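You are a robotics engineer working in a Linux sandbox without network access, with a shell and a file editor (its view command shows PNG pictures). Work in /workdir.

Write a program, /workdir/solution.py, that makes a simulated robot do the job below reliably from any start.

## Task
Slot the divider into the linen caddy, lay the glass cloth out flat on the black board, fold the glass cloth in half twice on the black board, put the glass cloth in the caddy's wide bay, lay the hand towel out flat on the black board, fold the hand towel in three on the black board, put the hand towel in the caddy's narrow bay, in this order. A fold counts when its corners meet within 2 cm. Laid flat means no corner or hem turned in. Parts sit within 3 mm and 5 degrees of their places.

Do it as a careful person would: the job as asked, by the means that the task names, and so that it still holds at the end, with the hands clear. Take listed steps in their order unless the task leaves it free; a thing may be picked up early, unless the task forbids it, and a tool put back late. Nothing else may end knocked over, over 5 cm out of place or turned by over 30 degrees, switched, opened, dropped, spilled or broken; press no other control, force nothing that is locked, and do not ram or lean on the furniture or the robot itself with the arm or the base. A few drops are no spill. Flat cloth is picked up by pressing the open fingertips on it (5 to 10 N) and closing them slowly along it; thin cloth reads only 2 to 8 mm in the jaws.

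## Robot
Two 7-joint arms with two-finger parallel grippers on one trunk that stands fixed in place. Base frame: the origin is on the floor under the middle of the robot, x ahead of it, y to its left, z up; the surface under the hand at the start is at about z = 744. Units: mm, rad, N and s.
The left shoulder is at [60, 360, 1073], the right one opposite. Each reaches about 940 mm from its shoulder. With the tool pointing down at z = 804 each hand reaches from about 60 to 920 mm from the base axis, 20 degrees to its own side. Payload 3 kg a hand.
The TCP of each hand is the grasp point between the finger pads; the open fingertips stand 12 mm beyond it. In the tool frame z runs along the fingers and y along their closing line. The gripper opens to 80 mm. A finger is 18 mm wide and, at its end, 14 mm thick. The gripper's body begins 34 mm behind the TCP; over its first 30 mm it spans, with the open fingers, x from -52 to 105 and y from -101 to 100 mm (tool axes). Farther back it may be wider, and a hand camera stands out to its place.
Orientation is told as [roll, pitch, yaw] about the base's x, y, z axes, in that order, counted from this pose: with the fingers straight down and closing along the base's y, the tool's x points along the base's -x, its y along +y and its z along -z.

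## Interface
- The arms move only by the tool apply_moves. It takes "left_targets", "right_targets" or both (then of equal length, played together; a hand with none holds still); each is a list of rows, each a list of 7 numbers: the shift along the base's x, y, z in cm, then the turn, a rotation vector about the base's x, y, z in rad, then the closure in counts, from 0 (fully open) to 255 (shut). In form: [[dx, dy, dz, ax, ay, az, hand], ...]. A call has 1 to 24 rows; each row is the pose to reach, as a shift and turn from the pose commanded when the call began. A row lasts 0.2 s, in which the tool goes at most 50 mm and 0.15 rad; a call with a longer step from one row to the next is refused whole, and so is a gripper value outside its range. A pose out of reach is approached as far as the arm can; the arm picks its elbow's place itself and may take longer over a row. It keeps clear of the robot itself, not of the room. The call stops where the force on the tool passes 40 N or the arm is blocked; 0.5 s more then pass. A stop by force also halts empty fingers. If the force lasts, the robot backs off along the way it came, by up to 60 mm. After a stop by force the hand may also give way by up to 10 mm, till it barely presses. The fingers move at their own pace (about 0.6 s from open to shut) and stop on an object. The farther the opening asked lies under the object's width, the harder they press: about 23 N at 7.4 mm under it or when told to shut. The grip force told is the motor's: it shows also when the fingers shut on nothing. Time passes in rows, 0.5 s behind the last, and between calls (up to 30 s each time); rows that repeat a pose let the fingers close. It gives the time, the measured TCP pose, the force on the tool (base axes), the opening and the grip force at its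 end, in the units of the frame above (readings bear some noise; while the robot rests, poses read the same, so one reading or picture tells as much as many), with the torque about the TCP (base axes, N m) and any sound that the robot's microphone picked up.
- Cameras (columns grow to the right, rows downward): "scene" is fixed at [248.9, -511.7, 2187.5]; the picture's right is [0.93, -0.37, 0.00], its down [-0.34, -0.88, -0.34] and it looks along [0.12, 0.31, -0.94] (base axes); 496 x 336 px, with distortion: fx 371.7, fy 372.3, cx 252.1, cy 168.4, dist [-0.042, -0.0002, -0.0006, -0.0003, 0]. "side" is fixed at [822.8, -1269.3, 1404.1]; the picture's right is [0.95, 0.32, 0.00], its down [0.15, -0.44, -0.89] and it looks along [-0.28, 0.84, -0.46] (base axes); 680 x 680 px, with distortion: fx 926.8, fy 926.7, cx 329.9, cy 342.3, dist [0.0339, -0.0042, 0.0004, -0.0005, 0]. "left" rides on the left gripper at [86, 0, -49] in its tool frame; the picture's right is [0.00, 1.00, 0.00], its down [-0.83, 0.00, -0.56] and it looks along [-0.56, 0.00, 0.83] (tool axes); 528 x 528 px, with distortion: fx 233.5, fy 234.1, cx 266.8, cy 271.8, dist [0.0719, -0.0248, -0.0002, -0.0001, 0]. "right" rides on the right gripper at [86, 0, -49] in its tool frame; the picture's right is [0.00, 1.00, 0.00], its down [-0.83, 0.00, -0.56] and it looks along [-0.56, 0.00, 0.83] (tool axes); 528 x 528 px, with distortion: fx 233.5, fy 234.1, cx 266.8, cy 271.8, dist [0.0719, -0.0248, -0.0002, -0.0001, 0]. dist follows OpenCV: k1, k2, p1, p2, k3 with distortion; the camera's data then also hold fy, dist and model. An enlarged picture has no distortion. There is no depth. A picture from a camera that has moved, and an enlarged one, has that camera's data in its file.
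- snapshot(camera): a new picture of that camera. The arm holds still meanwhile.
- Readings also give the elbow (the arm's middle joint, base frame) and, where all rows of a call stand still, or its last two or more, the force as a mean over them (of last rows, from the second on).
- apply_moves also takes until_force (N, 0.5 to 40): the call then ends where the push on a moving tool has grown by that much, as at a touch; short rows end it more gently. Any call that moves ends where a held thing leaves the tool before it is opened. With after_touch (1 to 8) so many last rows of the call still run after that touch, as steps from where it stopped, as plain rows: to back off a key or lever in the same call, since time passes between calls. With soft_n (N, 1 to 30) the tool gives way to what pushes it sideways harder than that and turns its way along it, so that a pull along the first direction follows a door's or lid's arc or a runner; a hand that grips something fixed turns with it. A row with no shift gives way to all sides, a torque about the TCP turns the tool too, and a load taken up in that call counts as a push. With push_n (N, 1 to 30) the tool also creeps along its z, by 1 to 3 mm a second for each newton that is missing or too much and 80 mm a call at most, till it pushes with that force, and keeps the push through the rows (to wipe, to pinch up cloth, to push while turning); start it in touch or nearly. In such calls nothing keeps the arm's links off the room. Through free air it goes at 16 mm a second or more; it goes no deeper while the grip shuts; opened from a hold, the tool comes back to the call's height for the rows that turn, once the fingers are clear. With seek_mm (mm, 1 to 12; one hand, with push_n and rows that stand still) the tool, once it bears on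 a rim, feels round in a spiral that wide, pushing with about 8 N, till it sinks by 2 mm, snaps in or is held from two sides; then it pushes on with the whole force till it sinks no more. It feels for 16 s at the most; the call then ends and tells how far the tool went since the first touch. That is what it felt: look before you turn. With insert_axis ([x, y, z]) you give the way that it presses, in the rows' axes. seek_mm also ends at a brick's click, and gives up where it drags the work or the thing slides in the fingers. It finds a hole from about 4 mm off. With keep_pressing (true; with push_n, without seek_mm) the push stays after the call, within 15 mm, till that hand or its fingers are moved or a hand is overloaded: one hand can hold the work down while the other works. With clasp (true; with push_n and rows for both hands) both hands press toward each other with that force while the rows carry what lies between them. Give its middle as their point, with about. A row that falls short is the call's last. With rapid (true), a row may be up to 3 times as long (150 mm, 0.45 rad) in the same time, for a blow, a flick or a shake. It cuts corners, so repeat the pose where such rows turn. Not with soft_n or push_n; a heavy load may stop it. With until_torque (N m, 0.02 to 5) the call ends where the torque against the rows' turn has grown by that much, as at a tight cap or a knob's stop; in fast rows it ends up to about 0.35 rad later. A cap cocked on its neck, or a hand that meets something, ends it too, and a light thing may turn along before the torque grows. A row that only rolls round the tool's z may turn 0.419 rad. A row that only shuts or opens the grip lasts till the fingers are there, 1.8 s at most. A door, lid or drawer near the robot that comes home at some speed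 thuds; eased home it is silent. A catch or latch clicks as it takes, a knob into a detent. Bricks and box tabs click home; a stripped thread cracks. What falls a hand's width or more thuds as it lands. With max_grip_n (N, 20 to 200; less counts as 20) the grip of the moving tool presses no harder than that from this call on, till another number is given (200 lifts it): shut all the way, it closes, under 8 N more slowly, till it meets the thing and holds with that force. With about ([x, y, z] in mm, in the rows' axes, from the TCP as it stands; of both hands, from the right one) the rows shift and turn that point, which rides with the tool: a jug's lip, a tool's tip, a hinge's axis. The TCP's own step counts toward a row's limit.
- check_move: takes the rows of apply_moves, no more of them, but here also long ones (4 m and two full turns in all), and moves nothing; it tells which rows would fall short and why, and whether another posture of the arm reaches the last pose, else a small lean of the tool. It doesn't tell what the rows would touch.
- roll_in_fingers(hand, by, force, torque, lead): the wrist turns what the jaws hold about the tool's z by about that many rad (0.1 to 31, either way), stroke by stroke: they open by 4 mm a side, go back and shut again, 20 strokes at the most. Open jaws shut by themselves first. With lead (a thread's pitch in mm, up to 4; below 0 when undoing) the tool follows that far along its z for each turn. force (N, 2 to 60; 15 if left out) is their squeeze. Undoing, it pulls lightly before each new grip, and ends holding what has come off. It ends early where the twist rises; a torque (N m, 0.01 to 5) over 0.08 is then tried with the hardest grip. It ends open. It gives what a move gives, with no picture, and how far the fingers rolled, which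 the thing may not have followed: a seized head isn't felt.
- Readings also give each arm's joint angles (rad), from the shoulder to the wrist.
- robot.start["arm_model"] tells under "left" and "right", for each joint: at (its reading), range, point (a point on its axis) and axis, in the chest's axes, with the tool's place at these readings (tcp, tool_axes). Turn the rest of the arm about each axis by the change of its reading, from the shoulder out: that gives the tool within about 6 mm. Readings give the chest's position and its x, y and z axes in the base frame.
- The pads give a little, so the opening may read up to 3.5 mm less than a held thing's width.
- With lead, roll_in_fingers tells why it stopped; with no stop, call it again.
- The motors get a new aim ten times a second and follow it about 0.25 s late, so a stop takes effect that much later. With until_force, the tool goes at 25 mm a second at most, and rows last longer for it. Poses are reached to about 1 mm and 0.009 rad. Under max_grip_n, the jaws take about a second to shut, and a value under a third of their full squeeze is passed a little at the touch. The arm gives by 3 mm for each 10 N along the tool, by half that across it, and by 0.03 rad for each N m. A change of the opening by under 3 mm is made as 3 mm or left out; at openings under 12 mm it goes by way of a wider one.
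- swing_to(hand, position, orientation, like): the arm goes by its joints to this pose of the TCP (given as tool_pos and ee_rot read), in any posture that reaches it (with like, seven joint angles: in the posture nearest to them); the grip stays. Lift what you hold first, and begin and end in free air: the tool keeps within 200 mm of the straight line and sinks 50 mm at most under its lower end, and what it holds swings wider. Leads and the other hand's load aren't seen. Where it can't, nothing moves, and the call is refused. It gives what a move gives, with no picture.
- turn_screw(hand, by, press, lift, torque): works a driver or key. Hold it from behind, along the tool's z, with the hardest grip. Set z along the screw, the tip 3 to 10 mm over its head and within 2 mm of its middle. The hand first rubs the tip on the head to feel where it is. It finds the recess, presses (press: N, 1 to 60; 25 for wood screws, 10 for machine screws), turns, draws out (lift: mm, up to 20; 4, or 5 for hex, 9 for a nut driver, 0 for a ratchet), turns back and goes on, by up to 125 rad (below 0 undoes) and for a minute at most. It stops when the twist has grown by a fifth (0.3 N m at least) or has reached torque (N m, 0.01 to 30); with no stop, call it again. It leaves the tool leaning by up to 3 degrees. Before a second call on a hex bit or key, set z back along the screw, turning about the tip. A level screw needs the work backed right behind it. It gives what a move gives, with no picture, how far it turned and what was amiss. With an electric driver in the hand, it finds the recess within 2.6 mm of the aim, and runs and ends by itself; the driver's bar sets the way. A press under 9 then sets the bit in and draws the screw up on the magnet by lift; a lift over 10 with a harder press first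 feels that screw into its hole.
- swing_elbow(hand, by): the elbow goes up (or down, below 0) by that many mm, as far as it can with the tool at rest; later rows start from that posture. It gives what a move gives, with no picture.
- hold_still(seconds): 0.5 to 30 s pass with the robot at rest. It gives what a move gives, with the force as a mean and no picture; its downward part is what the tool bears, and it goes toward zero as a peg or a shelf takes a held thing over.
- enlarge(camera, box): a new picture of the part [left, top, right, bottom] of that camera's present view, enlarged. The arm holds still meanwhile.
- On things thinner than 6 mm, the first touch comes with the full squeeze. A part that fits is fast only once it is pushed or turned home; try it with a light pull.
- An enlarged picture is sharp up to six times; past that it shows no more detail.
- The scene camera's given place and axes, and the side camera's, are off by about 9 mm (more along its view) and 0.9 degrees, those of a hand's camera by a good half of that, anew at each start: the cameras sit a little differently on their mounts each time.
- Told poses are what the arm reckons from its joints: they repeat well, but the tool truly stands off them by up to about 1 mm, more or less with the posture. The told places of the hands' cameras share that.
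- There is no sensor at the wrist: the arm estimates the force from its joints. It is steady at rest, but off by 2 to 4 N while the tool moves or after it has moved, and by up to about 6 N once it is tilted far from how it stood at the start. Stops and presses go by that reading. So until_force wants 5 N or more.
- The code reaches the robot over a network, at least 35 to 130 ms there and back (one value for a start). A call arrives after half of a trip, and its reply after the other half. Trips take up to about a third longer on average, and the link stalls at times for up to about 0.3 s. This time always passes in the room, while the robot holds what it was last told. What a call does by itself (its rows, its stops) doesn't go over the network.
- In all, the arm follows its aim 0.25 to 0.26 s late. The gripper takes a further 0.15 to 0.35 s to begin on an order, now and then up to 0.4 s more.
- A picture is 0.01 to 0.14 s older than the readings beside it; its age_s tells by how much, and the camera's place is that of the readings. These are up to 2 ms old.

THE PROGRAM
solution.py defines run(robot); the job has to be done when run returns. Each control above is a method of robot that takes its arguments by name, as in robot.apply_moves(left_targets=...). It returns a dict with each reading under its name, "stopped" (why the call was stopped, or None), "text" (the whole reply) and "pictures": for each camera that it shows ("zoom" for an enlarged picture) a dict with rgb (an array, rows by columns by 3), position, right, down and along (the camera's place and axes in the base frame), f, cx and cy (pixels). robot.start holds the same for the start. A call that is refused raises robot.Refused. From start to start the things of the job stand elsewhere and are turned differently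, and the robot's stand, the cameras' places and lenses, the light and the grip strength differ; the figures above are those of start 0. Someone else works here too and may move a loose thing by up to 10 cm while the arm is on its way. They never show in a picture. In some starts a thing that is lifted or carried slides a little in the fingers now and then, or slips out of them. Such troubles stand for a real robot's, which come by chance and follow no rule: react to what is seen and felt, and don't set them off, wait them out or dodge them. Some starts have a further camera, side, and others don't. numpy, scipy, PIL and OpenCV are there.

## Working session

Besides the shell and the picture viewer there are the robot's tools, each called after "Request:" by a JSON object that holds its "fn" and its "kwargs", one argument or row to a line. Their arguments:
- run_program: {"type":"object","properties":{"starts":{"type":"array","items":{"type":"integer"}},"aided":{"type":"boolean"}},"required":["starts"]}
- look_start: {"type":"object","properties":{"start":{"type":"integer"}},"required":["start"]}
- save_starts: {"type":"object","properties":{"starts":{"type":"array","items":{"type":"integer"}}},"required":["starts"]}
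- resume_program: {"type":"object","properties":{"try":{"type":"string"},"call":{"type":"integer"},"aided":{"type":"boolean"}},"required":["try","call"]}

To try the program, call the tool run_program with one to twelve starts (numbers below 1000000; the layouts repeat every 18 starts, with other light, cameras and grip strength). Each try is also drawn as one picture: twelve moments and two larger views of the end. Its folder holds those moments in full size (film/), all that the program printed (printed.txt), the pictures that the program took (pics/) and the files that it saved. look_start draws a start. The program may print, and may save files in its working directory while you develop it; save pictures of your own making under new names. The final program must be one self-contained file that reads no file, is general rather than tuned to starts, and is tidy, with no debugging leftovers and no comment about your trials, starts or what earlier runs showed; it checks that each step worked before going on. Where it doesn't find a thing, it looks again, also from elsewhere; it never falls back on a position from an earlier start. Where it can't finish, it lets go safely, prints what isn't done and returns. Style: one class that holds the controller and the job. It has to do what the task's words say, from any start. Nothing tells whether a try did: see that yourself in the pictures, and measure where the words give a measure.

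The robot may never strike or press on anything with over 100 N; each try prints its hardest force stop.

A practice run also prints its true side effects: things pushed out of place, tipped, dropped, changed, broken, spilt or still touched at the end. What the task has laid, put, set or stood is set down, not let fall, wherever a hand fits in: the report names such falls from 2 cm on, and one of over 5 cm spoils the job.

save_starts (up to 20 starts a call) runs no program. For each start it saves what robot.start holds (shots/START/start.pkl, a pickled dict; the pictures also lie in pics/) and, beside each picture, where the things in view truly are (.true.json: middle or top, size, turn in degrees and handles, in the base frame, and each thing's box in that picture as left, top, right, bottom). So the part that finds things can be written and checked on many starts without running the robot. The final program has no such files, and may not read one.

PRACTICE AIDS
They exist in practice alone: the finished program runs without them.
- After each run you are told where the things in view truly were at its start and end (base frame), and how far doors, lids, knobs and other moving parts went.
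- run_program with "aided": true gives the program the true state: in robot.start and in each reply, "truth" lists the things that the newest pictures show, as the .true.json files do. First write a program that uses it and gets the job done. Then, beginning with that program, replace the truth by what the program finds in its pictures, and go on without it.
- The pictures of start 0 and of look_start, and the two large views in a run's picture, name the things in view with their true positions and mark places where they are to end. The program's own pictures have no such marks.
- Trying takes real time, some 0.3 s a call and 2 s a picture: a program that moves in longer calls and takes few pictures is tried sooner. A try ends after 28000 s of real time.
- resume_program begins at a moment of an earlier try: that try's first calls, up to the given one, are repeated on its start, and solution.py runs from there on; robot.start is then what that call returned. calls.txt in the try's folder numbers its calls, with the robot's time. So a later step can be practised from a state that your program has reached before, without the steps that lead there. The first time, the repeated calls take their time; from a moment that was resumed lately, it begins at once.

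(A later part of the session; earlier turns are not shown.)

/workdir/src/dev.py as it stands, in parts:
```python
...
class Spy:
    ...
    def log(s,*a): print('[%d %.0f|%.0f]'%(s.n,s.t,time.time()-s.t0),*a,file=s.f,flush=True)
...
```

Request:
{"fn": "run_program", "kwargs": {
  "starts": [0,1,2,3,4,5,6,7,8,9,14,17],
  "aided": true
}}

```text
start 0: the program ran to its end; ended at 206 s after 99 calls; force stops 1, the hardest at 40 N; side effects: none; picture: runs/006_start0/film.png
truly, at the start (base frame, mm): divider middle [645.0, -396.0, 766.0], turned 7.0 degrees; glass cloth middle [469.0, 423.0, 774.0], its own corners [[475.0, 414.0, 741.0], [467.0, 313.0, 750.0], [530.0, 410.0, 741.0], [394.0, 489.0, 741.0]], 13% lying open; black board top [525.0, 28.0, 744.0], turned -90.0 degrees; caddy's wide bay top [430.0, -486.0, 746.0], turned -90.0 degrees; hand towel middle [700.0, 366.0, 762.0], its own corners [[729.0, 361.0, 743.0], [747.0, 269.0, 770.0], [781.0, 346.0, 762.0], [716.0, 499.0, 747.0]], 31% lying open; caddy's narrow bay top [430.0, -301.0, 746.0], turned -90.0 degrees; linen caddy middle [430.0, -405.0, 767.0], turned -90.0 degrees
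truly, at the end (base frame, mm): divider middle [645.0, -396.0, 766.0], turned 7.0 degrees; glass cloth middle [598.0, 40.0, 747.0], its own corners [[436.0, -165.0, 745.0], [682.0, -172.0, 755.0], [673.0, 237.0, 766.0], [487.0, 249.0, 741.0]], 84% lying open; black board top [525.0, 28.0, 744.0], turned -90.0 degrees; caddy's wide bay top [430.0, -486.0, 746.0], turned -90.0 degrees; hand towel middle [700.0, 366.0, 762.0], its own corners [[729.0, 361.0, 743.0], [747.0, 269.0, 770.0], [781.0, 346.0, 762.0], [716.0, 499.0, 747.0]], 31% lying open; caddy's narrow bay top [430.0, -301.0, 746.0], turned -90.0 degrees; linen caddy middle [430.0, -405.0, 767.0], turned -90.0 degrees

start 1: the program ran to its end; ended at 142 s after 76 calls; force stops 2, the hardest at 40 N; side effects: none; picture: runs/006_start1/film.png
truly, at the start (base frame, mm): divider middle [819.0, -449.0, 766.0], turned -4.0 degrees; glass cloth middle [584.0, 359.0, 769.0], its own corners [[599.0, 344.0, 741.0], [591.0, 248.0, 748.0], [627.0, 354.0, 741.0], [517.0, 497.0, 741.0]], 17% lying open; black board top [675.0, -22.0, 744.0], turned -90.0 degrees; caddy's wide bay top [580.0, -536.0, 746.0], turned -90.0 degrees; hand towel middle [802.0, 304.0, 761.0], its own corners [[829.0, 296.0, 743.0], [851.0, 204.0, 771.0], [877.0, 267.0, 758.0], [822.0, 449.0, 749.0]], 32% lying open; caddy's narrow bay top [580.0, -351.0, 746.0], turned -90.0 degrees; linen caddy middle [580.0, -455.0, 767.0], turned -90.0 degrees
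truly, at the end (base frame, mm): divider middle [819.0, -449.0, 766.0], turned -4.0 degrees; glass cloth middle [584.0, 359.0, 769.0], its own corners [[599.0, 344.0, 741.0], [591.0, 248.0, 748.0], [627.0, 354.0, 741.0], [517.0, 497.0, 741.0]], 17% lying open; black board top [675.0, -22.0, 744.0], turned -90.0 degrees; caddy's wide bay top [580.0, -536.0, 746.0], turned -90.0 degrees; hand towel middle [668.0, -17.0, 747.0], its own corners [[795.0, -187.0, 748.0], [556.0, -195.0, 752.0], [554.0, 160.0, 757.0], [793.0, 156.0, 747.0]], 97% lying open; caddy's narrow bay top [580.0, -351.0, 746.0], turned -90.0 degrees

start 2: the program ran to its end; ended at 204 s after 96 calls; force stops 2, the hardest at 40 N; side effects: none; picture: runs/006_start2/film.png
truly, at the start (base frame, mm): divider middle [679.0, -410.0, 766.0], turned 25.0 degrees; glass cloth middle [446.0, 412.0, 773.0], its own corners [[464.0, 391.0, 746.0], [438.0, 306.0, 741.0], [524.0, 419.0, 741.0], [400.0, 519.0, 741.0]], 14% lying open; black board top [525.0, 28.0, 744.0], turned -90.0 degrees; caddy's wide bay top [430.0, -486.0, 746.0], turned -90.0 degrees; hand towel middle [697.0, 413.0, 762.0], its own corners [[724.0, 406.0, 743.0], [745.0, 325.0, 776.0], [770.0, 378.0, 763.0], [723.0, 533.0, 746.0]], 29% lying open; caddy's narrow bay top [430.0, -301.0, 746.0], turned -90.0 degrees
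truly, at the end (base frame, mm): divider middle [679.0, -410.0, 766.0], turned 25.0 degrees; glass cloth middle [565.0, 21.0, 748.0], its own corners [[421.0, -198.0, 745.0], [631.0, -146.0, 747.0], [627.0, 214.0, 778.0], [467.0, 185.0, 745.0]], 79% lying open; black board top [525.0, 28.0, 744.0], turned -90.0 degrees; caddy's wide bay top [430.0, -486.0, 746.0], turned -90.0 degrees; hand towel middle [697.0, 413.0, 762.0], its own corners [[724.0, 406.0, 743.0], [745.0, 325.0, 776.0], [770.0, 378.0, 763.0], [723.0, 533.0, 746.0]], 29% lying open; caddy's narrow bay top [430.0, -301.0, 746.0], turned -90.0 degrees; linen caddy middle [430.0, -405.0, 767.0], turned -90.0 degrees

start 3: the program ran to its end; ended at 222 s after 101 calls; force stops 1, the hardest at 40 N; side effects: none; picture: runs/006_start3/film.png
truly, at the start (base frame, mm): divider middle [766.0, -662.0, 766.0], turned 17.0 degrees; glass cloth middle [536.0, 72.0, 767.0], its own corners [[537.0, 55.0, 741.0], [525.0, -35.0, 741.0], [593.0, 70.0, 741.0], [522.0, 232.0, 741.0]], 22% lying open; black board top [625.0, -272.0, 744.0], turned -90.0 degrees; caddy's wide bay top [530.0, -786.0, 746.0], turned -90.0 degrees; hand towel middle [787.0, 94.0, 760.0], its own corners [[818.0, 95.0, 743.0], [868.0, 21.0, 772.0], [872.0, 62.0, 761.0], [744.0, 236.0, 749.0]], 31% lying open; caddy's narrow bay top [530.0, -601.0, 746.0], turned -90.0 degrees; linen caddy middle [530.0, -705.0, 767.0], turned -90.0 degrees
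truly, at the end (base frame, mm): divider middle [766.0, -662.0, 766.0], turned 17.0 degrees; glass cloth middle [535.0, 72.0, 766.0], its own corners [[537.0, 55.0, 741.0], [522.0, -32.0, 741.0], [590.0, 68.0, 741.0], [523.0, 232.0, 741.0]], 22% lying open; black board top [625.0, -272.0, 744.0], turned -90.0 degrees; caddy's wide bay top [530.0, -786.0, 746.0], turned -90.0 degrees; hand towel middle [589.0, -298.0, 754.0], its own corners [[672.0, -435.0, 765.0], [446.0, -452.0, 757.0], [598.0, -292.0, 747.0], [667.0, -100.0, 748.0]], 50% lying open; caddy's narrow bay top [530.0, -601.0, 746.0], turned -90.0 degrees; linen caddy middle [530.0, -705.0, 767.0], turned -90.0 degrees

start 4: the program ran to its end; ended at 178 s after 88 calls; force stops 0; side effects: none; picture: runs/006_start4/film.png
truly, at the start (base frame, mm): divider middle [677.0, -632.0, 766.0], turned -24.0 degrees; glass cloth middle [413.0, 121.0, 767.0], its own corners [[418.0, 93.0, 745.0], [396.0, 17.0, 745.0], [463.0, 130.0, 741.0], [436.0, 281.0, 741.0]], 20% lying open; black board top [525.0, -222.0, 744.0], turned -90.0 degrees; caddy's wide bay top [430.0, -736.0, 746.0], turned -90.0 degrees; hand towel middle [635.0, 142.0, 761.0], its own corners [[659.0, 127.0, 743.0], [646.0, 34.0, 772.0], [691.0, 70.0, 756.0], [705.0, 257.0, 749.0]], 30% lying open; caddy's narrow bay top [430.0, -551.0, 746.0], turned -90.0 degrees; linen caddy middle [430.0, -655.0, 767.0], turned -90.0 degrees
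truly, at the end (base frame, mm): divider middle [677.0, -632.0, 766.0], turned -24.0 degrees; glass cloth middle [615.0, -143.0, 748.0], its own corners [[493.0, 70.0, 742.0], [456.0, -218.0, 748.0], [812.0, -310.0, 741.0], [560.0, -280.0, 745.0]], 47% lying open; black board top [525.0, -222.0, 744.0], turned -90.0 degrees; caddy's wide bay top [430.0, -736.0, 746.0], turned -90.0 degrees; hand towel middle [635.0, 142.0, 761.0], its own corners [[659.0, 127.0, 743.0], [646.0, 34.0, 772.0], [691.0, 70.0, 756.0], [705.0, 257.0, 749.0]], 30% lying open; caddy's narrow bay top [430.0, -551.0, 746.0], turned -90.0 degrees

start 5: the program ran to its end; ended at 186 s after 91 calls; force stops 3, the hardest at 40 N; side effects: none; picture: runs/006_start5/film.png
truly, at the start (base frame, mm): divider middle [681.0, -437.0, 766.0], turned 3.0 degrees; glass cloth middle [505.0, 351.0, 768.0], its own corners [[517.0, 324.0, 745.0], [472.0, 247.0, 745.0], [569.0, 341.0, 741.0], [565.0, 497.0, 743.0]], 15% lying open; black board top [575.0, -22.0, 744.0], turned -90.0 degrees; caddy's wide bay top [480.0, -536.0, 746.0], turned -90.0 degrees; hand towel middle [737.0, 348.0, 757.0], its own corners [[763.0, 327.0, 743.0], [731.0, 230.0, 763.0], [806.0, 263.0, 750.0], [816.0, 477.0, 748.0]], 37% lying open; caddy's narrow bay top [480.0, -351.0, 746.0], turned -90.0 degrees; linen caddy middle [480.0, -455.0, 767.0], turned -90.0 degrees
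truly, at the end (base frame, mm): divider middle [681.0, -437.0, 766.0], turned 3.0 degrees; glass cloth middle [505.0, 351.0, 768.0], its own corners [[517.0, 324.0, 745.0], [472.0, 247.0, 745.0], [569.0, 341.0, 741.0], [565.0, 497.0, 743.0]], 15% lying open; black board top [575.0, -22.0, 744.0], turned -90.0 degrees; caddy's wide bay top [480.0, -536.0, 746.0], turned -90.0 degrees; hand towel middle [655.0, 10.0, 757.0], its own corners [[576.0, -4.0, 747.0], [672.0, -190.0, 748.0], [649.0, 141.0, 774.0], [542.0, 162.0, 748.0]], 37% lying open; caddy's narrow bay top [480.0, -351.0, 746.0], turned -90.0 degrees; linen caddy middle [480.0, -455.0, 767.0], turned -90.0 degrees

start 6: the program ran to its end; ended at 214 s after 99 calls; force stops 0; side effects: none; picture: runs/006_start6/film.png
truly, at the start (base frame, mm): divider middle [829.0, -372.0, 766.0], turned 25.0 degrees; glass cloth middle [477.0, 387.0, 768.0], its own corners [[490.0, 366.0, 741.0], [478.0, 276.0, 747.0], [532.0, 379.0, 741.0], [437.0, 478.0, 778.0]], 15% lying open; black board top [625.0, 28.0, 744.0], turned -90.0 degrees; caddy's wide bay top [530.0, -486.0, 746.0], turned -90.0 degrees; hand towel middle [790.0, 422.0, 760.0], its own corners [[817.0, 403.0, 743.0], [775.0, 311.0, 765.0], [831.0, 356.0, 760.0], [867.0, 541.0, 749.0]], 31% lying open; caddy's narrow bay top [530.0, -301.0, 746.0], turned -90.0 degrees; linen caddy middle [530.0, -405.0, 767.0], turned -90.0 degrees
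truly, at the end (base frame, mm): divider middle [829.0, -372.0, 766.0], turned 25.0 degrees; glass cloth middle [714.0, 27.0, 754.0], its own corners [[714.0, -106.0, 765.0], [597.0, -73.0, 755.0], [735.0, 193.0, 750.0], [543.0, 144.0, 749.0]], 50% lying open; black board top [625.0, 28.0, 744.0], turned -90.0 degrees; caddy's wide bay top [530.0, -486.0, 746.0], turned -90.0 degrees; hand towel middle [790.0, 422.0, 760.0], its own corners [[817.0, 403.0, 743.0], [775.0, 311.0, 765.0], [831.0, 356.0, 760.0], [867.0, 541.0, 749.0]], 31% lying open; caddy's narrow bay top [530.0, -301.0, 746.0], turned -90.0 degrees; linen caddy middle [530.0, -405.0, 767.0], turned -90.0 degrees

start 7: the program ran to its end; ended at 210 s after 100 calls; force stops 1, the hardest at 40 N; side effects: none; picture: runs/006_start7/film.png
truly, at the start (base frame, mm): divider middle [768.0, -356.0, 766.0], turned 17.0 degrees; glass cloth middle [519.0, 450.0, 771.0], its own corners [[531.0, 431.0, 741.0], [533.0, 340.0, 766.0], [580.0, 434.0, 741.0], [463.0, 534.0, 741.0]], 14% lying open; black board top [625.0, 28.0, 744.0], turned -90.0 degrees; caddy's wide bay top [530.0, -486.0, 746.0], turned -90.0 degrees; hand towel middle [798.0, 383.0, 759.0], its own corners [[817.0, 364.0, 743.0], [797.0, 275.0, 770.0], [845.0, 293.0, 744.0], [868.0, 515.0, 749.0]], 34% lying open; caddy's narrow bay top [530.0, -301.0, 746.0], turned -90.0 degrees; linen caddy middle [530.0, -405.0, 767.0], turned -90.0 degrees
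truly, at the end (base frame, mm): divider middle [768.0, -356.0, 766.0], turned 17.0 degrees; glass cloth middle [519.0, 450.0, 771.0], its own corners [[531.0, 431.0, 741.0], [533.0, 340.0, 766.0], [580.0, 434.0, 741.0], [463.0, 534.0, 741.0]], 14% lying open; black board top [625.0, 28.0, 744.0], turned -90.0 degrees; caddy's wide bay top [530.0, -486.0, 746.0], turned -90.0 degrees; hand towel middle [669.0, 34.0, 752.0], its own corners [[679.0, -103.0, 747.0], [722.0, -145.0, 767.0], [704.0, 196.0, 753.0], [552.0, 202.0, 747.0]], 65% lying open; caddy's narrow bay top [530.0, -301.0, 746.0], turned -90.0 degrees; linen caddy middle [530.0, -405.0, 767.0], turned -90.0 degrees

start 8: the program ran to its end; ended at 181 s after 80 calls; force stops 0; side effects: none; picture: runs/006_start8/film.png
truly, at the start (base frame, mm): divider middle [725.0, -734.0, 766.0], turned -3.0 degrees; glass cloth middle [487.0, 71.0, 767.0], its own corners [[503.0, 39.0, 741.0], [466.0, -34.0, 741.0], [548.0, 44.0, 741.0], [466.0, 146.0, 741.0]], 13% lying open; black board top [575.0, -322.0, 744.0], turned -90.0 degrees; caddy's wide bay top [480.0, -836.0, 746.0], turned -90.0 degrees; hand towel middle [747.0, 57.0, 762.0], its own corners [[773.0, 48.0, 743.0], [792.0, -41.0, 771.0], [820.0, 15.0, 763.0], [746.0, 189.0, 745.0]], 27% lying open; caddy's narrow bay top [480.0, -651.0, 746.0], turned -90.0 degrees; linen caddy middle [480.0, -755.0, 767.0], turned -90.0 degrees
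truly, at the end (base frame, mm): divider middle [725.0, -734.0, 766.0], turned -3.0 degrees; glass cloth middle [673.0, -439.0, 755.0], its own corners [[563.0, -220.0, 751.0], [708.0, -350.0, 745.0], [736.0, -525.0, 758.0], [759.0, -491.0, 759.0]], 30% lying open; black board top [575.0, -322.0, 744.0], turned -90.0 degrees; caddy's wide bay top [480.0, -836.0, 746.0], turned -90.0 degrees; hand towel middle [747.0, 57.0, 762.0], its own corners [[773.0, 48.0, 743.0], [792.0, -41.0, 771.0], [820.0, 15.0, 763.0], [746.0, 189.0, 745.0]], 27% lying open; caddy's narrow bay top [480.0, -651.0, 746.0], turned -90.0 degrees; linen caddy middle [480.0, -755.0, 767.0], turned -90.0 degrees

start 9: the program ran to its end; ended at 205 s after 91 calls; force stops 0; side effects: none; picture: runs/006_start9/film.png
truly, at the start (base frame, mm): divider middle [741.0, -730.0, 766.0], turned 18.0 degrees; glass cloth middle [471.0, 39.0, 774.0], its own corners [[492.0, 18.0, 741.0], [493.0, -75.0, 757.0], [534.0, 0.0, 755.0], [405.0, 177.0, 741.0]], 16% lying open; black board top [575.0, -322.0, 744.0], turned -90.0 degrees; caddy's wide bay top [480.0, -836.0, 746.0], turned -90.0 degrees; hand towel middle [689.0, 57.0, 761.0], its own corners [[715.0, 52.0, 743.0], [744.0, -43.0, 765.0], [772.0, 33.0, 761.0], [710.0, 181.0, 746.0]], 31% lying open; caddy's narrow bay top [480.0, -651.0, 746.0], turned -90.0 degrees; linen caddy middle [480.0, -755.0, 767.0], turned -90.0 degrees
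truly, at the end (base frame, mm): divider middle [741.0, -730.0, 766.0], turned 18.0 degrees; glass cloth middle [471.0, 39.0, 774.0], its own corners [[492.0, 18.0, 741.0], [493.0, -75.0, 757.0], [534.0, 0.0, 755.0], [405.0, 177.0, 741.0]], 16% lying open; black board top [575.0, -322.0, 744.0], turned -90.0 degrees; caddy's wide bay top [480.0, -836.0, 746.0], turned -90.0 degrees; hand towel middle [618.0, -272.0, 752.0], its own corners [[617.0, -423.0, 748.0], [819.0, -330.0, 769.0], [478.0, -329.0, 750.0], [532.0, -99.0, 747.0]], 58% lying open; caddy's narrow bay top [480.0, -651.0, 746.0], turned -90.0 degrees

start 14: the program ran to its end; ended at 134 s after 59 calls; force stops 0; side effects: none; picture: runs/006_start14/film.png
truly, at the start (base frame, mm): divider middle [633.0, -755.0, 766.0], turned -12.0 degrees; glass cloth middle [349.0, 2.0, 770.0], its own corners [[364.0, -18.0, 741.0], [325.0, -104.0, 746.0], [396.0, -36.0, 748.0], [324.0, 135.0, 741.0]], 14% lying open; black board top [525.0, -372.0, 744.0], turned -90.0 degrees; caddy's wide bay top [430.0, -886.0, 746.0], turned -90.0 degrees; hand towel middle [681.0, 52.0, 761.0], its own corners [[706.0, 40.0, 743.0], [715.0, -52.0, 774.0], [757.0, 6.0, 755.0], [732.0, 156.0, 743.0]], 29% lying open; caddy's narrow bay top [430.0, -701.0, 746.0], turned -90.0 degrees; linen caddy middle [430.0, -805.0, 767.0], turned -90.0 degrees
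truly, at the end (base frame, mm): divider middle [633.0, -755.0, 766.0], turned -12.0 degrees; glass cloth middle [629.0, -462.0, 759.0], its own corners [[514.0, -310.0, 745.0], [537.0, -402.0, 764.0], [724.0, -536.0, 745.0], [556.0, -368.0, 776.0]], 23% lying open; black board top [525.0, -372.0, 744.0], turned -90.0 degrees; caddy's wide bay top [430.0, -886.0, 746.0], turned -90.0 degrees; hand towel middle [681.0, 52.0, 761.0], its own corners [[706.0, 40.0, 743.0], [715.0, -52.0, 774.0], [757.0, 6.0, 755.0], [732.0, 156.0, 743.0]], 29% lying open; caddy's narrow bay top [430.0, -701.0, 746.0], turned -90.0 degrees; linen caddy middle [430.0, -805.0, 767.0], turned -90.0 degrees

start 17: the program ran to its end; ended at 192 s after 98 calls; force stops 3, the hardest at 40 N; side effects: none; picture: runs/006_start17/film.png
truly, at the start (base frame, mm): divider middle [848.0, -407.0, 766.0], turned -7.0 degrees; glass cloth middle [556.0, 329.0, 770.0], its own corners [[572.0, 299.0, 741.0], [550.0, 216.0, 743.0], [612.0, 275.0, 753.0], [520.0, 475.0, 741.0]], 15% lying open; black board top [675.0, -22.0, 744.0], turned -90.0 degrees; caddy's wide bay top [580.0, -536.0, 746.0], turned -90.0 degrees; hand towel middle [780.0, 317.0, 762.0], its own corners [[805.0, 306.0, 743.0], [796.0, 213.0, 771.0], [834.0, 249.0, 761.0], [829.0, 444.0, 748.0]], 31% lying open; caddy's narrow bay top [580.0, -351.0, 746.0], turned -90.0 degrees; linen caddy middle [580.0, -455.0, 767.0], turned -90.0 degrees
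truly, at the end (base frame, mm): divider middle [848.0, -407.0, 766.0], turned -7.0 degrees; glass cloth middle [557.0, 329.0, 769.0], its own corners [[572.0, 299.0, 741.0], [550.0, 216.0, 743.0], [614.0, 270.0, 753.0], [520.0, 475.0, 741.0]], 15% lying open; black board top [675.0, -22.0, 744.0], turned -90.0 degrees; caddy's wide bay top [580.0, -536.0, 746.0], turned -90.0 degrees; hand towel middle [745.0, 266.0, 762.0], its own corners [[770.0, 244.0, 743.0], [880.0, 303.0, 744.0], [696.0, 317.0, 774.0], [651.0, 147.0, 756.0]], 33% lying open; caddy's narrow bay top [580.0, -351.0, 746.0], turned -90.0 degrees; linen caddy middle [580.0, -455.0, 767.0], turned -90.0 degrees
```

```bash
cd /workdir; cat > lg.sh <<'E'
#!/bin/bash
# lg.sh run pattern width
for d in $(ls -d /workdir/runs/$1 | sort -V); do echo "== $(basename $d)"; grep -E -e "$2" $d/log.txt | sed 's/array//g; s/np.float64//g; s/Frame//g; s/  */ /g; s/\(\.[0-9][0-9]\)[0-9]*/\1/g; s/(\[/[/g; s/\])/]/g' | cut -c1-${3:-160}; done
E
chmod +x lg.sh; ./lg.sh '006*' 'board err|STOPPED|FLAT|Error|Trouble|END' 140
```

```text
== 006_start0
[16 21|40] board err [-0.7 -0.5]
[40 84|341] STOPPED stopped in row 16 (right hand): the force on the tool changed by as much as was asked; the commanded pose now lies on th
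[53 104|446] STOPPED stopped in row 8 (right hand): the force on the tool passed its limit at 40 N (the readings are from after the stop); t
[78 159|707] STOPPED stopped in row 8 (left hand): the force on the tool changed by as much as was asked; the commanded pose now lies on the
[94 197|848] STOPPED stopped in row 4 (left hand): the force on the tool changed by as much as was asked; the commanded pose now lies on the
 s.log('FLAT',s.spread(cloth))
 raise Trouble("the %s would not lie flat" % cloth.name)
<run_path>.Trouble: the glass cloth would not lie flat
[99 206|883] END
== 006_start1
[16 22|61] board err [-0. 0.4]
[35 64|161] STOPPED stopped in row 11 (left hand): the force on the tool passed its limit at 40 N (the readings are from after the stop); th
[39 71|189] STOPPED stopped in row 3 (left hand): the force on the tool changed by as much as was asked; the commanded pose now lies on the 
[53 103|345] STOPPED stopped in row 3 (right hand): the force on the tool changed by as much as was asked; the commanded pose now lies on th
[64 121|420] STOPPED stopped in row 9 (right hand): the force on the tool passed its limit at 40 N (the readings are from after the stop); t
[68 132|475] STOPPED stopped in row 4 (left hand): the force on the tool changed by as much as was asked; the commanded pose now lies on the
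[76 141|522] FLAT (middle=[666. , -15.8], yaw=(0.00), size=[244.7, 350. ])
[76 141|522] END
== 006_start2
[16 22|42] board err [ 0.8 -0.1]
[38 79|309] STOPPED stopped in row 5 (right hand): the force on the tool changed by as much as was asked; the commanded pose now lies on the
[51 110|478] STOPPED stopped in row 9 (right hand): the force on the tool passed its limit at 40 N (the readings are from after the stop); t
[66 138|675] STOPPED stopped in row 7 (right hand): the force on the tool passed its limit at 40 N (the readings are from after the stop); t
[91 195|901] STOPPED stopped in row 3 (left hand): the force on the tool changed by as much as was asked; the commanded pose now lies on the
 s.log('FLAT',s.spread(cloth))
 raise Trouble("the %s would not lie flat" % cloth.name)
<run_path>.Trouble: the glass cloth would not lie flat
[96 204|942] END
== 006_start3
[16 21|61] board err [0.4 1.2]
[35 72|176] STOPPED stopped in row 11 (left hand): the force on the tool passed its limit at 40 N (the readings are from after the stop); th
[39 83|236] STOPPED stopped in row 5 (left hand): the force on the tool changed by as much as was asked; the commanded pose now lies on the 
[53 117|412] STOPPED stopped in row 5 (right hand): the force on the tool changed by as much as was asked; the commanded pose now lies on th
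[67 148|573] STOPPED stopped in row 7 (left hand): the force on the tool changed by as much as was asked; the commanded pose now lies on the
[81 186|746] STOPPED stopped in row 4 (right hand): the force on the tool changed by as much as was asked; the commanded pose now lies on th
[92 208|827] STOPPED stopped in row 11 (left hand): the held thing left the tool; the commanded pose is now the measured one
[96 214|872] STOPPED stopped in row 4 (left hand): the force on the tool changed by as much as was asked; the commanded pose now lies on the
 s.log('FLAT',s.spread(cloth))
 raise Trouble("the %s would not lie flat" % cloth.name)
<run_path>.Trouble: the hand towel would not lie flat
[101 222|917] END
== 006_start4
[16 24|60] board err [-0.5 -0.3]
[48 97|387] STOPPED stopped in row 8 (right hand): the force on the tool changed by as much as was asked; the commanded pose now lies on the
[64 136|667] STOPPED stopped in row 20 (right hand): the force on the tool changed by as much as was asked; the commanded pose now lies on t
 s.log('FLAT',s.spread(cloth))
 raise Trouble("the %s would not lie flat" % cloth.name)
<run_path>.Trouble: the glass cloth would not lie flat
[88 178|842] END
== 006_start5
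[16 19|33] board err [-1.2 -0.2]
[35 62|128] STOPPED stopped in row 9 (left hand): the force on the tool passed its limit at 40 N (the readings are from after the stop); the
[36 63|130] STOPPED stopped in row 1 (left hand): the force on the tool passed its limit at 40 N (the readings are from after the stop); the
[82 171|606] STOPPED stopped in row 8 (right hand): the force on the tool passed its limit at 40 N (the readings are from after the stop); t
[86 179|656] STOPPED stopped in row 4 (left hand): the force on the tool changed by as much as was asked; the commanded pose now lies on the
 s.log('FLAT',s.spread(cloth))
 raise Trouble("the %s would not lie flat" % cloth.name)
<run_path>.Trouble: the hand towel would not lie flat
[91 186|697] END
== 006_start6
[16 21|39] board err [-1. 0.7]
[40 76|229] STOPPED stopped in row 5 (left hand): the force on the tool changed by as much as was asked; the commanded pose now lies on the 
[54 105|403] STOPPED stopped in row 5 (left hand): the force on the tool changed by as much as was asked; the commanded pose now lies on the
[70 138|631] STOPPED stopped in row 11 (right hand): the held thing left the tool; the commanded pose is now the measured one
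[94 200|930] STOPPED stopped in row 5 (left hand): the force on the tool changed by as much as was asked; the commanded pose now lies on the
 s.log('FLAT',s.spread(cloth))
 raise Trouble("the %s would not lie flat" % cloth.name)
<run_path>.Trouble: the glass cloth would not lie flat
[99 214|990] END
== 006_start7
[16 21|40] board err [-0.8 -0.3]
[49 99|262] STOPPED stopped in row 10 (right hand): the force on the tool passed its limit at 40 N (the readings are from after the stop); t
[53 110|320] STOPPED stopped in row 4 (right hand): the force on the tool changed by as much as was asked; the commanded pose now lies on th
[67 136|458] STOPPED stopped in row 5 (left hand): the force on the tool changed by as much as was asked; the commanded pose now lies on the
[81 169|600] STOPPED stopped in row 5 (right hand): the force on the tool changed by as much as was asked; the commanded pose now lies on th
[95 201|729] STOPPED stopped in row 4 (left hand): the force on the tool changed by as much as was asked; the commanded pose now lies on the
 s.log('FLAT',s.spread(cloth))
 raise Trouble("the %s would not lie flat" % cloth.name)
<run_path>.Trouble: the hand towel would not lie flat
[100 210|767] END
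== 006_start8
[16 23|36] board err [ 1.1 -1.7]
 s.log('FLAT',s.spread(cloth))
 raise Trouble("the %s would not lie flat" % cloth.name)
<run_path>.Trouble: the glass cloth would not lie flat
[80 181|855] END
== 006_start9
[16 24|62] board err [-1.2 0.7]
[38 80|198] STOPPED stopped in row 7 (right hand): the force on the tool changed by as much as was asked; the commanded pose now lies on the
[52 118|405] STOPPED stopped in row 4 (right hand): the force on the tool changed by as much as was asked; the commanded pose now lies on th
[64 144|530] STOPPED stopped in row 2 (right hand): the held thing left the tool; the commanded pose is now the measured one
[74 167|619] STOPPED stopped in row 2 (left hand): the held thing left the tool; the commanded pose is now the measured one
 s.log('FLAT',s.spread(cloth))
 raise Trouble("the %s would not lie flat" % cloth.name)
<run_path>.Trouble: the hand towel would not lie flat
[91 205|770] END
== 006_start14
[16 24|65] board err [1.2 0.3]
[27 58|164] STOPPED stopped in row 9 (left hand): the force on the tool changed by as much as was asked; the commanded pose now lies on the 
 s.log('FLAT',s.spread(cloth))
 raise Trouble("a move ended early: %s" % stopped)
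<run_path>.Trouble: a move ended early: fell short
[59 134|569] END
== 006_start17
[16 21|64] board err [-0.4 0.5]
[35 65|161] STOPPED stopped in row 10 (left hand): the force on the tool passed its limit at 40 N (the readings are from after the stop); th
[39 76|206] STOPPED stopped in row 3 (right hand): the force on the tool changed by as much as was asked; the commanded pose now lies on the
[50 95|297] STOPPED stopped in row 9 (left hand): the force on the tool passed its limit at 40 N (the readings are from after the stop); the
[54 106|363] STOPPED stopped in row 3 (left hand): the force on the tool changed by as much as was asked; the commanded pose now lies on the
[65 124|438] STOPPED stopped in row 7 (left hand): the force on the tool passed its limit at 40 N (the readings are from after the stop); th
[69 131|481] STOPPED stopped in row 4 (left hand): the force on the tool changed by as much as was asked; the commanded pose now lies on the
[83 160|608] STOPPED stopped in row 5 (left hand): the held thing left the tool; the commanded pose is now the measured one
 s.log('FLAT',s.spread(cloth))
 raise Trouble("the %s would not lie flat" % cloth.name)
<run_path>.Trouble: the hand towel would not lie flat
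[98 192|769] END
```

```bash
cd /workdir; ls; ls src exp runs; wc -l src/*; cat mk.sh lg.sh
```

```text
__pycache__
e1.py
e2.py
exp
lg.sh
lib.py
mk.sh
mont.py
off.py
pics
runs
shots
show.py
solution.py
src
start0
t1.py
t2.py
view
exp:
e3.py
e4.py

runs:
002_start0
003_start0
004_start0
004_start10
004_start12
004_start2
004_start5
004_start6
005_start0
005_start1
005_start14
005_start17
005_start3
006_start0
006_start1
006_start14
006_start17
006_start2
006_start3
006_start4
006_start5
006_start6
006_start7
006_start8
006_start9

src:
a_head.py
b1_view.py
b2_cloth.py
c_motion.py
d_look.py
dev.py
e_pinch.py
f_spread.py
   90 src/a_head.py
  222 src/b1_view.py
  110 src/b2_cloth.py
  174 src/c_motion.py
   99 src/d_look.py
   44 src/dev.py
   51 src/e_pinch.py
  221 src/f_spread.py
 1011 total
#!/bin/bash
# mk.sh exp  -> dev build ; mk.sh -> final
cd /workdir
if [ -n "$1" ]; then cat src/[a-y]*_*.py src/dev.py exp/$1.py > solution.py; else cat src/[a-z]*_*.py > solution.py; fi
python3 -m py_compile solution.py; date
#!/bin/bash
# lg.sh run pattern width
for d in $(ls -d /workdir/runs/$1 | sort -V); do echo "== $(basename $d)"; grep -E -e "$2" $d/log.txt | sed 's/array//g; s/np.float64//g; s/Frame//g; s/  */ /g; s/\(\.[0-9][0-9]\)[0-9]*/\1/g; s/(\[/[/g; s/\])/]/g' | cut -c1-${3:-160}; done
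```

```bash
cd /workdir; cat src/a_head.py src/b1_view.py
```

```text
"""Fit a linen caddy's divider, then spread, fold and stow a glass cloth and a hand towel.

Lengths are in mm, angles in rad, places in the robot's base frame.
"""
from collections import namedtuple

import cv2
import numpy as np
from scipy import ndimage
from scipy.optimize import least_squares
from scipy.spatial.transform import Rotation

HANDS = ("left", "right")
SIDE = {"left": 1.0, "right": -1.0}
OTHER = {"left": "right", "right": "left"}
TOOL_DOWN = np.diag([-1.0, 1.0, -1.0])
UP = np.array([0.0, 0.0, 1.0])

# The arm.
UPPER_ARM, FOREARM, WRIST_OFFSET, HAND_LENGTH = 326.6, 392.8, 88.0, 207.0
WRIST_FAR, WRIST_NEAR, WRIST_OUT = 705.0, 255.0, 150.0
YAW_RANGE = (-3.45, 1.9)                # of the left tool against its arm; mirrored on the right
FINGERTIP = 12.0                        # beyond the TCP
CAMERA_MOUNT = np.array([86.0, 0.0, -48.0])
FINGER_ROW = 0.22                       # a hand's fingers show below this slope in its picture
UNDERSIDE = np.array([[x, y, -34.0] for x in (-52, -10, 34) for y in np.linspace(-101, 101, 15)]
                     + [[x, y, -34.0] for x in (66, 86, 105) for y in (-22, 0, 22)])    # of gripper and camera

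# The workplace.
BOARD_Z, TABLE_Z = 744.0, 740.0
RIM_Z, CADDY_FLOOR_Z, CADDY_WALL = 795.0, 746.0, 6.0
DIVIDER_LENGTH, DIVIDER_THICKNESS, DIVIDER_HEIGHT = 288.0, 12.0, 52.0

# Handling.
TRAVEL_Z = 890.0
TIP_DEPTH, TIP_OPENING = 30.0, 48.0
LAY_DRAG = 70.0

# A cloth: its sides, and how high one layer holds a pressing finger.
Cloth = namedtuple("Cloth", "name long short layer")
GLASS_CLOTH = Cloth("glass cloth", 420.0, 300.0, 1.5)
HAND_TOWEL = Cloth("hand towel", 360.0, 250.0, 3.5)

# A tool pose: TCP, turn about the vertical, opening, and lean (a rotation vector; None: as reach needs).
Pose = namedtuple("Pose", "at yaw opening lean", defaults=(None, None, None))

# A tip of a cloth's outline: its place, the way into the cloth, and how likely it is a true corner.
Tip = namedtuple("Tip", "at inward trust")


class Trouble(Exception):
    """A step did not work."""


def unit(v):
    v = np.asarray(v, float)
    return v / max(np.linalg.norm(v), 1e-9)


def heading(angle):
    return np.array([np.cos(angle), np.sin(angle)])


def angle_of(v):
    return float(np.arctan2(v[1], v[0]))


def normal_of(v):
    return np.array([-v[1], v[0]])


def wrap(angle, period=2 * np.pi):
    return (angle + period / 2) % period - period / 2


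def at_height(xy, z):
    return np.array([xy[0], xy[1], z], float)


def turn(vector):
    return cv2.Rodrigues(np.asarray(vector, float))[0]


def turn_between(first, second):
    return Rotation.from_matrix(second @ first.T).as_rotvec()


def tool_axes(yaw, lean):
    return turn(lean) @ turn(yaw * UP) @ TOOL_DOWN


class Frame(namedtuple("Frame", "middle yaw size")):
    """A level rectangle: its middle, the direction of its first side, and its two side lengths."""

    @property
    def axes(self):
        return np.array([heading(self.yaw), normal_of(heading(self.yaw))])

    def world(self, local):
        return self.middle + np.asarray(local, float) @ self.axes

    def local(self, xy):
        return (np.asarray(xy, float)[..., :2] - self.middle) @ self.axes.T

    def corners(self):
        return self.world(np.array([[-1, -1], [1, -1], [1, 1], [-1, 1]]) * self.size / 2)

    def outside(self, xy):
        """How far points lie outside the rectangle; below 0 inside."""
        return np.max(np.abs(self.local(xy)) - self.size / 2, axis=-1)

    def facing(self, yaw):
        """The same rectangle with the first side nearest to a direction."""
        quarters = round(wrap(yaw - self.yaw) / (np.pi / 2))
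        return Frame(self.middle, wrap(self.yaw + quarters * np.pi / 2), self.size[::-1] if quarters % 2 else self.size)

    @staticmethod
    def around(points, yaw=0.0):
        middle, size, degrees = cv2.minAreaRect(np.asarray(points, np.float32))
        return Frame(np.array(middle), np.radians(degrees), np.array(size)).facing(yaw)


class View:
    """A picture with its camera; mount corrects the camera's told place (shift and turn, in its own axes)."""

    def __init__(self, picture, mount=None):
        self.picture, self.on_hand = picture, mount is not None
        self.rgb = picture["rgb"]
        self.eye = np.array(picture["position"], float)
        self.axes = np.array([picture["right"], picture["down"], picture["along"]], float).T
        if self.on_hand:
            self.eye = self.eye + self.axes @ mount[:3]
            self.axes = self.axes @ turn(mount[3:])
        self.focal = np.array([picture["f"], picture.get("fy") or picture["f"]], float)
        self.centre = np.array([picture["cx"], picture["cy"]], float)
        self.lens = np.zeros(5) if picture.get("dist") is None else np.array(picture["dist"], float)

    def distort(self, ideal):
        k1, k2, p1, p2, k3 = self.lens
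        x, y = ideal[..., 0], ideal[..., 1]
        r2 = np.minimum(x * x + y * y, 3.0)
        gain = 1 + r2 * (k1 + r2 * (k2 + r2 * k3))
        return np.stack([x * gain + 2 * p1 * x * y + p2 * (r2 + 2 * x * x),
                         y * gain + p1 * (r2 + 2 * y * y) + 2 * p2 * x * y], -1)

    def ideal(self, xy, z):
        xy = np.asarray(xy, float)
        seen = (xy - self.eye[:2]) @ self.axes[:2] + (np.asarray(z, float) - self.eye[2])[..., None] * self.axes[2]
        return seen[..., :2] / np.maximum(seen[..., 2:], 1.0)

    def pixels(self, xy, z):
        return self.distort(self.ideal(xy, z)) * self.focal + self.centre

    def shows(self, xy, z):
        """Whether points are in the picture, clear of the hand's own fingers."""
        ideal = self.ideal(xy, z)
        pixels = self.distort(ideal) * self.focal + self.centre
        inside = np.all((pixels >= 1) & (pixels <= np.array(self.rgb.shape[1::-1]) - 2), axis=-1)
        return inside & (ideal[..., 1] < FINGER_ROW) if self.on_hand else inside

    def on_level(self, pixels, z):
        """Where the rays of pixels meet a height."""
        bent = (np.asarray(pixels, float) - self.centre) / self.focal
        ideal = bent
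        for _ in range(6):
            ideal = ideal + bent - self.distort(ideal)
        rays = ideal @ self.axes[:, :2].T + self.axes[:, 2]
        return self.eye[:2] + rays[..., :2] * ((z - self.eye[2]) / rays[..., 2])[..., None]

    def colours(self, xy, z):
        """The colours at a grid of points."""
        pixels = self.pixels(xy, z).astype(np.float32)
        return cv2.remap(self.rgb.astype(np.float32), pixels, None, cv2.INTER_LINEAR, borderMode=cv2.BORDER_REPLICATE)


class Plan:
    """A picture redrawn to scale as it falls on a level plane; rows run along x, columns along y."""

    def __init__(self, view, middle, reach, z, step):
        self.step, self.origin = step, np.asarray(middle[:2], float) - reach
        ticks = np.arange(0, 2 * reach, step)
        self.xy = self.origin + np.stack(np.meshgrid(ticks, ticks, indexing="ij"), -1)
        self.seen = view.shows(self.xy, z)
        self.rgb = view.colours(self.xy, z)


def greenness(rgb):
    return (rgb[..., 1] - np.maximum(rgb[..., 0], 0.5 * (rgb[..., 0] + rgb[..., 2]))) / (rgb[..., 1] + 8)


def is_green(rgb):
    return (greenness(rgb) > 0.1) & (rgb[..., 2] < 1.2 * rgb[..., 1])


def is_grey(rgb):
    return (np.ptp(rgb, axis=-1) < 0.3 * rgb.max(axis=-1) + 2) & (greenness(rgb) < 0.06)


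def is_wood(rgb):
    red, green, blue = np.moveaxis(rgb, -1, 0)
    return (red > 1.08 * green) & (green > 1.04 * blue) & (red > 1.25 * blue + 4)


def disc(radius):
    return cv2.getStructuringElement(cv2.MORPH_ELLIPSE, (2 * radius + 1, 2 * radius + 1))


def opened(mask, radius):
    return cv2.morphologyEx(mask.astype(np.uint8), cv2.MORPH_OPEN, disc(radius)) > 0


def closed(mask, radius):
    return cv2.morphologyEx(mask.astype(np.uint8), cv2.MORPH_CLOSE, disc(radius)) > 0


def largest(mask):
    labels, count = ndimage.label(mask)
    return labels == 1 + np.argmax(np.bincount(labels.ravel())[1:]) if count else mask


def edge_pixels(view, points, outward, z, reach, shade, inner, outer):
    """Look across a straight edge at points along it; returns the pixels at which shade changes.

    inner and outer tell whether colours are those that belong on either side.
    """
    spans = np.linalg.norm(view.pixels(points + outward, z) - view.pixels(points, z), axis=-1)
    steps = 0.25 / np.maximum(spans, 0.05)
    half = int(np.ceil(reach / steps.min())) + 14
    offsets = steps[:, None] * np.arange(-half, half + 1)
    lines = points[:, None] + offsets[..., None] * outward
    colours, seen = view.colours(lines, z), view.shows(lines, z)
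    smooth = ndimage.uniform_filter1d(colours, 5, axis=1)
    fits = inner(smooth[:, :-24]) & outer(smooth[:, 24:]) & seen[:, :-24] & seen[:, 24:]
    fits &= np.abs(offsets[:, 12:-12]) <= reach
    slope = np.abs(ndimage.gaussian_filter1d(shade(colours), 3.0, axis=1, order=1))
    found = []
    for row in np.flatnonzero(fits.any(axis=1)):
        i = 12 + int(np.argmax(slope[row, 12:-12] * fits[row]))
        before, peak, after = slope[row, i - 1:i + 2]
        if peak > max(before, after):
            shift = 0.5 * (before - after) / (before - 2 * peak + after)
            found.append(lines[row, i] + shift * steps[row] * outward)
    return view.pixels(np.reshape(found, (-1, 2)), z)


def frame_sides(frame, spacing, inset=6.0):
    """For each side of a rectangle: its axis, its sign, points along it and the way outward."""
    for axis in (0, 1):
        span = frame.size[1 - axis] / 2 - inset
        along = np.linspace(-span, span, max(int(2 * span / spacing), 3))
        for sign in (-1, 1):
            outward = sign * frame.axes[axis]
            yield axis, sign, frame.middle + outward * frame.size[axis] / 2 + along[:, None] * frame.axes[1 - axis], outward


def side_misfit(view, pixels, z, frame, axis, sign):
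    """By how many pixels edge points miss a side of a rectangle."""
    points = view.on_level(pixels, z)
    spans = np.linalg.norm(view.pixels(points + frame.axes[axis], z) - view.pixels(points, z), axis=-1)
    return (sign * frame.local(points)[:, axis] - frame.size[axis] / 2) * spans


def survey(view):
    """Rough places of the table, the board and the caddy in a wide view; None for what isn't seen."""
    plan = Plan(view, (600, -200), 1100, BOARD_Z, 5.0)
    rgb = cv2.GaussianBlur(plan.rgb, (0, 0), 1.0)
    labels, _ = ndimage.label(opened(is_green(rgb) & plan.seen, 2))
    areas = np.bincount(labels.ravel())
    green = (labels > 0) & (areas[labels] > max(800, 0.15 * areas[1:].max(initial=0)))
    if not green.any():
        return None, None, None
    table = Frame.around(plan.xy[green])
    on_table = plan.seen & (table.outside(plan.xy) < -10)
    dark = rgb.mean(axis=-1) < 1.15 * np.median(rgb[green][:, 1])
    found = []
    for mask in (is_grey(rgb) & dark, is_wood(rgb)):
        mask = largest(opened(closed(mask & on_table, 1), 12))
        found.append(Frame.around(plan.xy[mask], table.yaw) if mask.sum() > 1200 else None)
    return table, *found


def calibrate(shots, board, mounts):
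    """Fit the board and the hand cameras' mounts to the board's edges in shots of (hand, picture).

    Returns the board, the mounts and the typical misfit in pixels.
    """
    scale = np.array([5.0, 5.0, 5.0, 0.01, 0.01, 0.01])

    def unpack(x):
        return Frame(x[:2], x[2], x[3:5]), {"left": x[5:11] * scale, "right": x[11:17] * scale}

    def misfit(x):
        frame, mount = unpack(x)
        parts = [side_misfit(View(picture, mount[hand]), pixels, z, frame, axis, sign) / 0.4
                 for hand, picture, pixels, z, axis, sign in edges]
        return np.concatenate(parts + [x[5:], (x[:5] - first[:5]) / 100])

    x = first = np.concatenate([board.middle, [board.yaw], board.size, mounts["left"] / scale, mounts["right"] / scale])
    for reach in (70.0, 12.0, 4.0):
        edges = []
        for hand, picture in shots:
            view = View(picture, mounts[hand])
            for axis, sign, points, outward in frame_sides(board, 14.0, reach / 2 + 6):
                z = TABLE_Z if (view.eye[:2] - points[0]) @ outward > 0 else BOARD_Z
                points = points[view.shows(points, z)]
                if len(points) > 2:
                    pixels = edge_pixels(view, points, outward, z, reach, lambda c: c[..., 1], is_grey, is_green)
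                    edges.append((hand, picture, pixels, z, axis, sign))
        x = least_squares(misfit, x, loss="soft_l1" if reach > 20 else "cauchy", f_scale=2.0, x_scale="jac", max_nfev=25).x
        board, mounts = unpack(x)
    return board, mounts, 0.4 * float(np.median(np.abs(misfit(x))))
```

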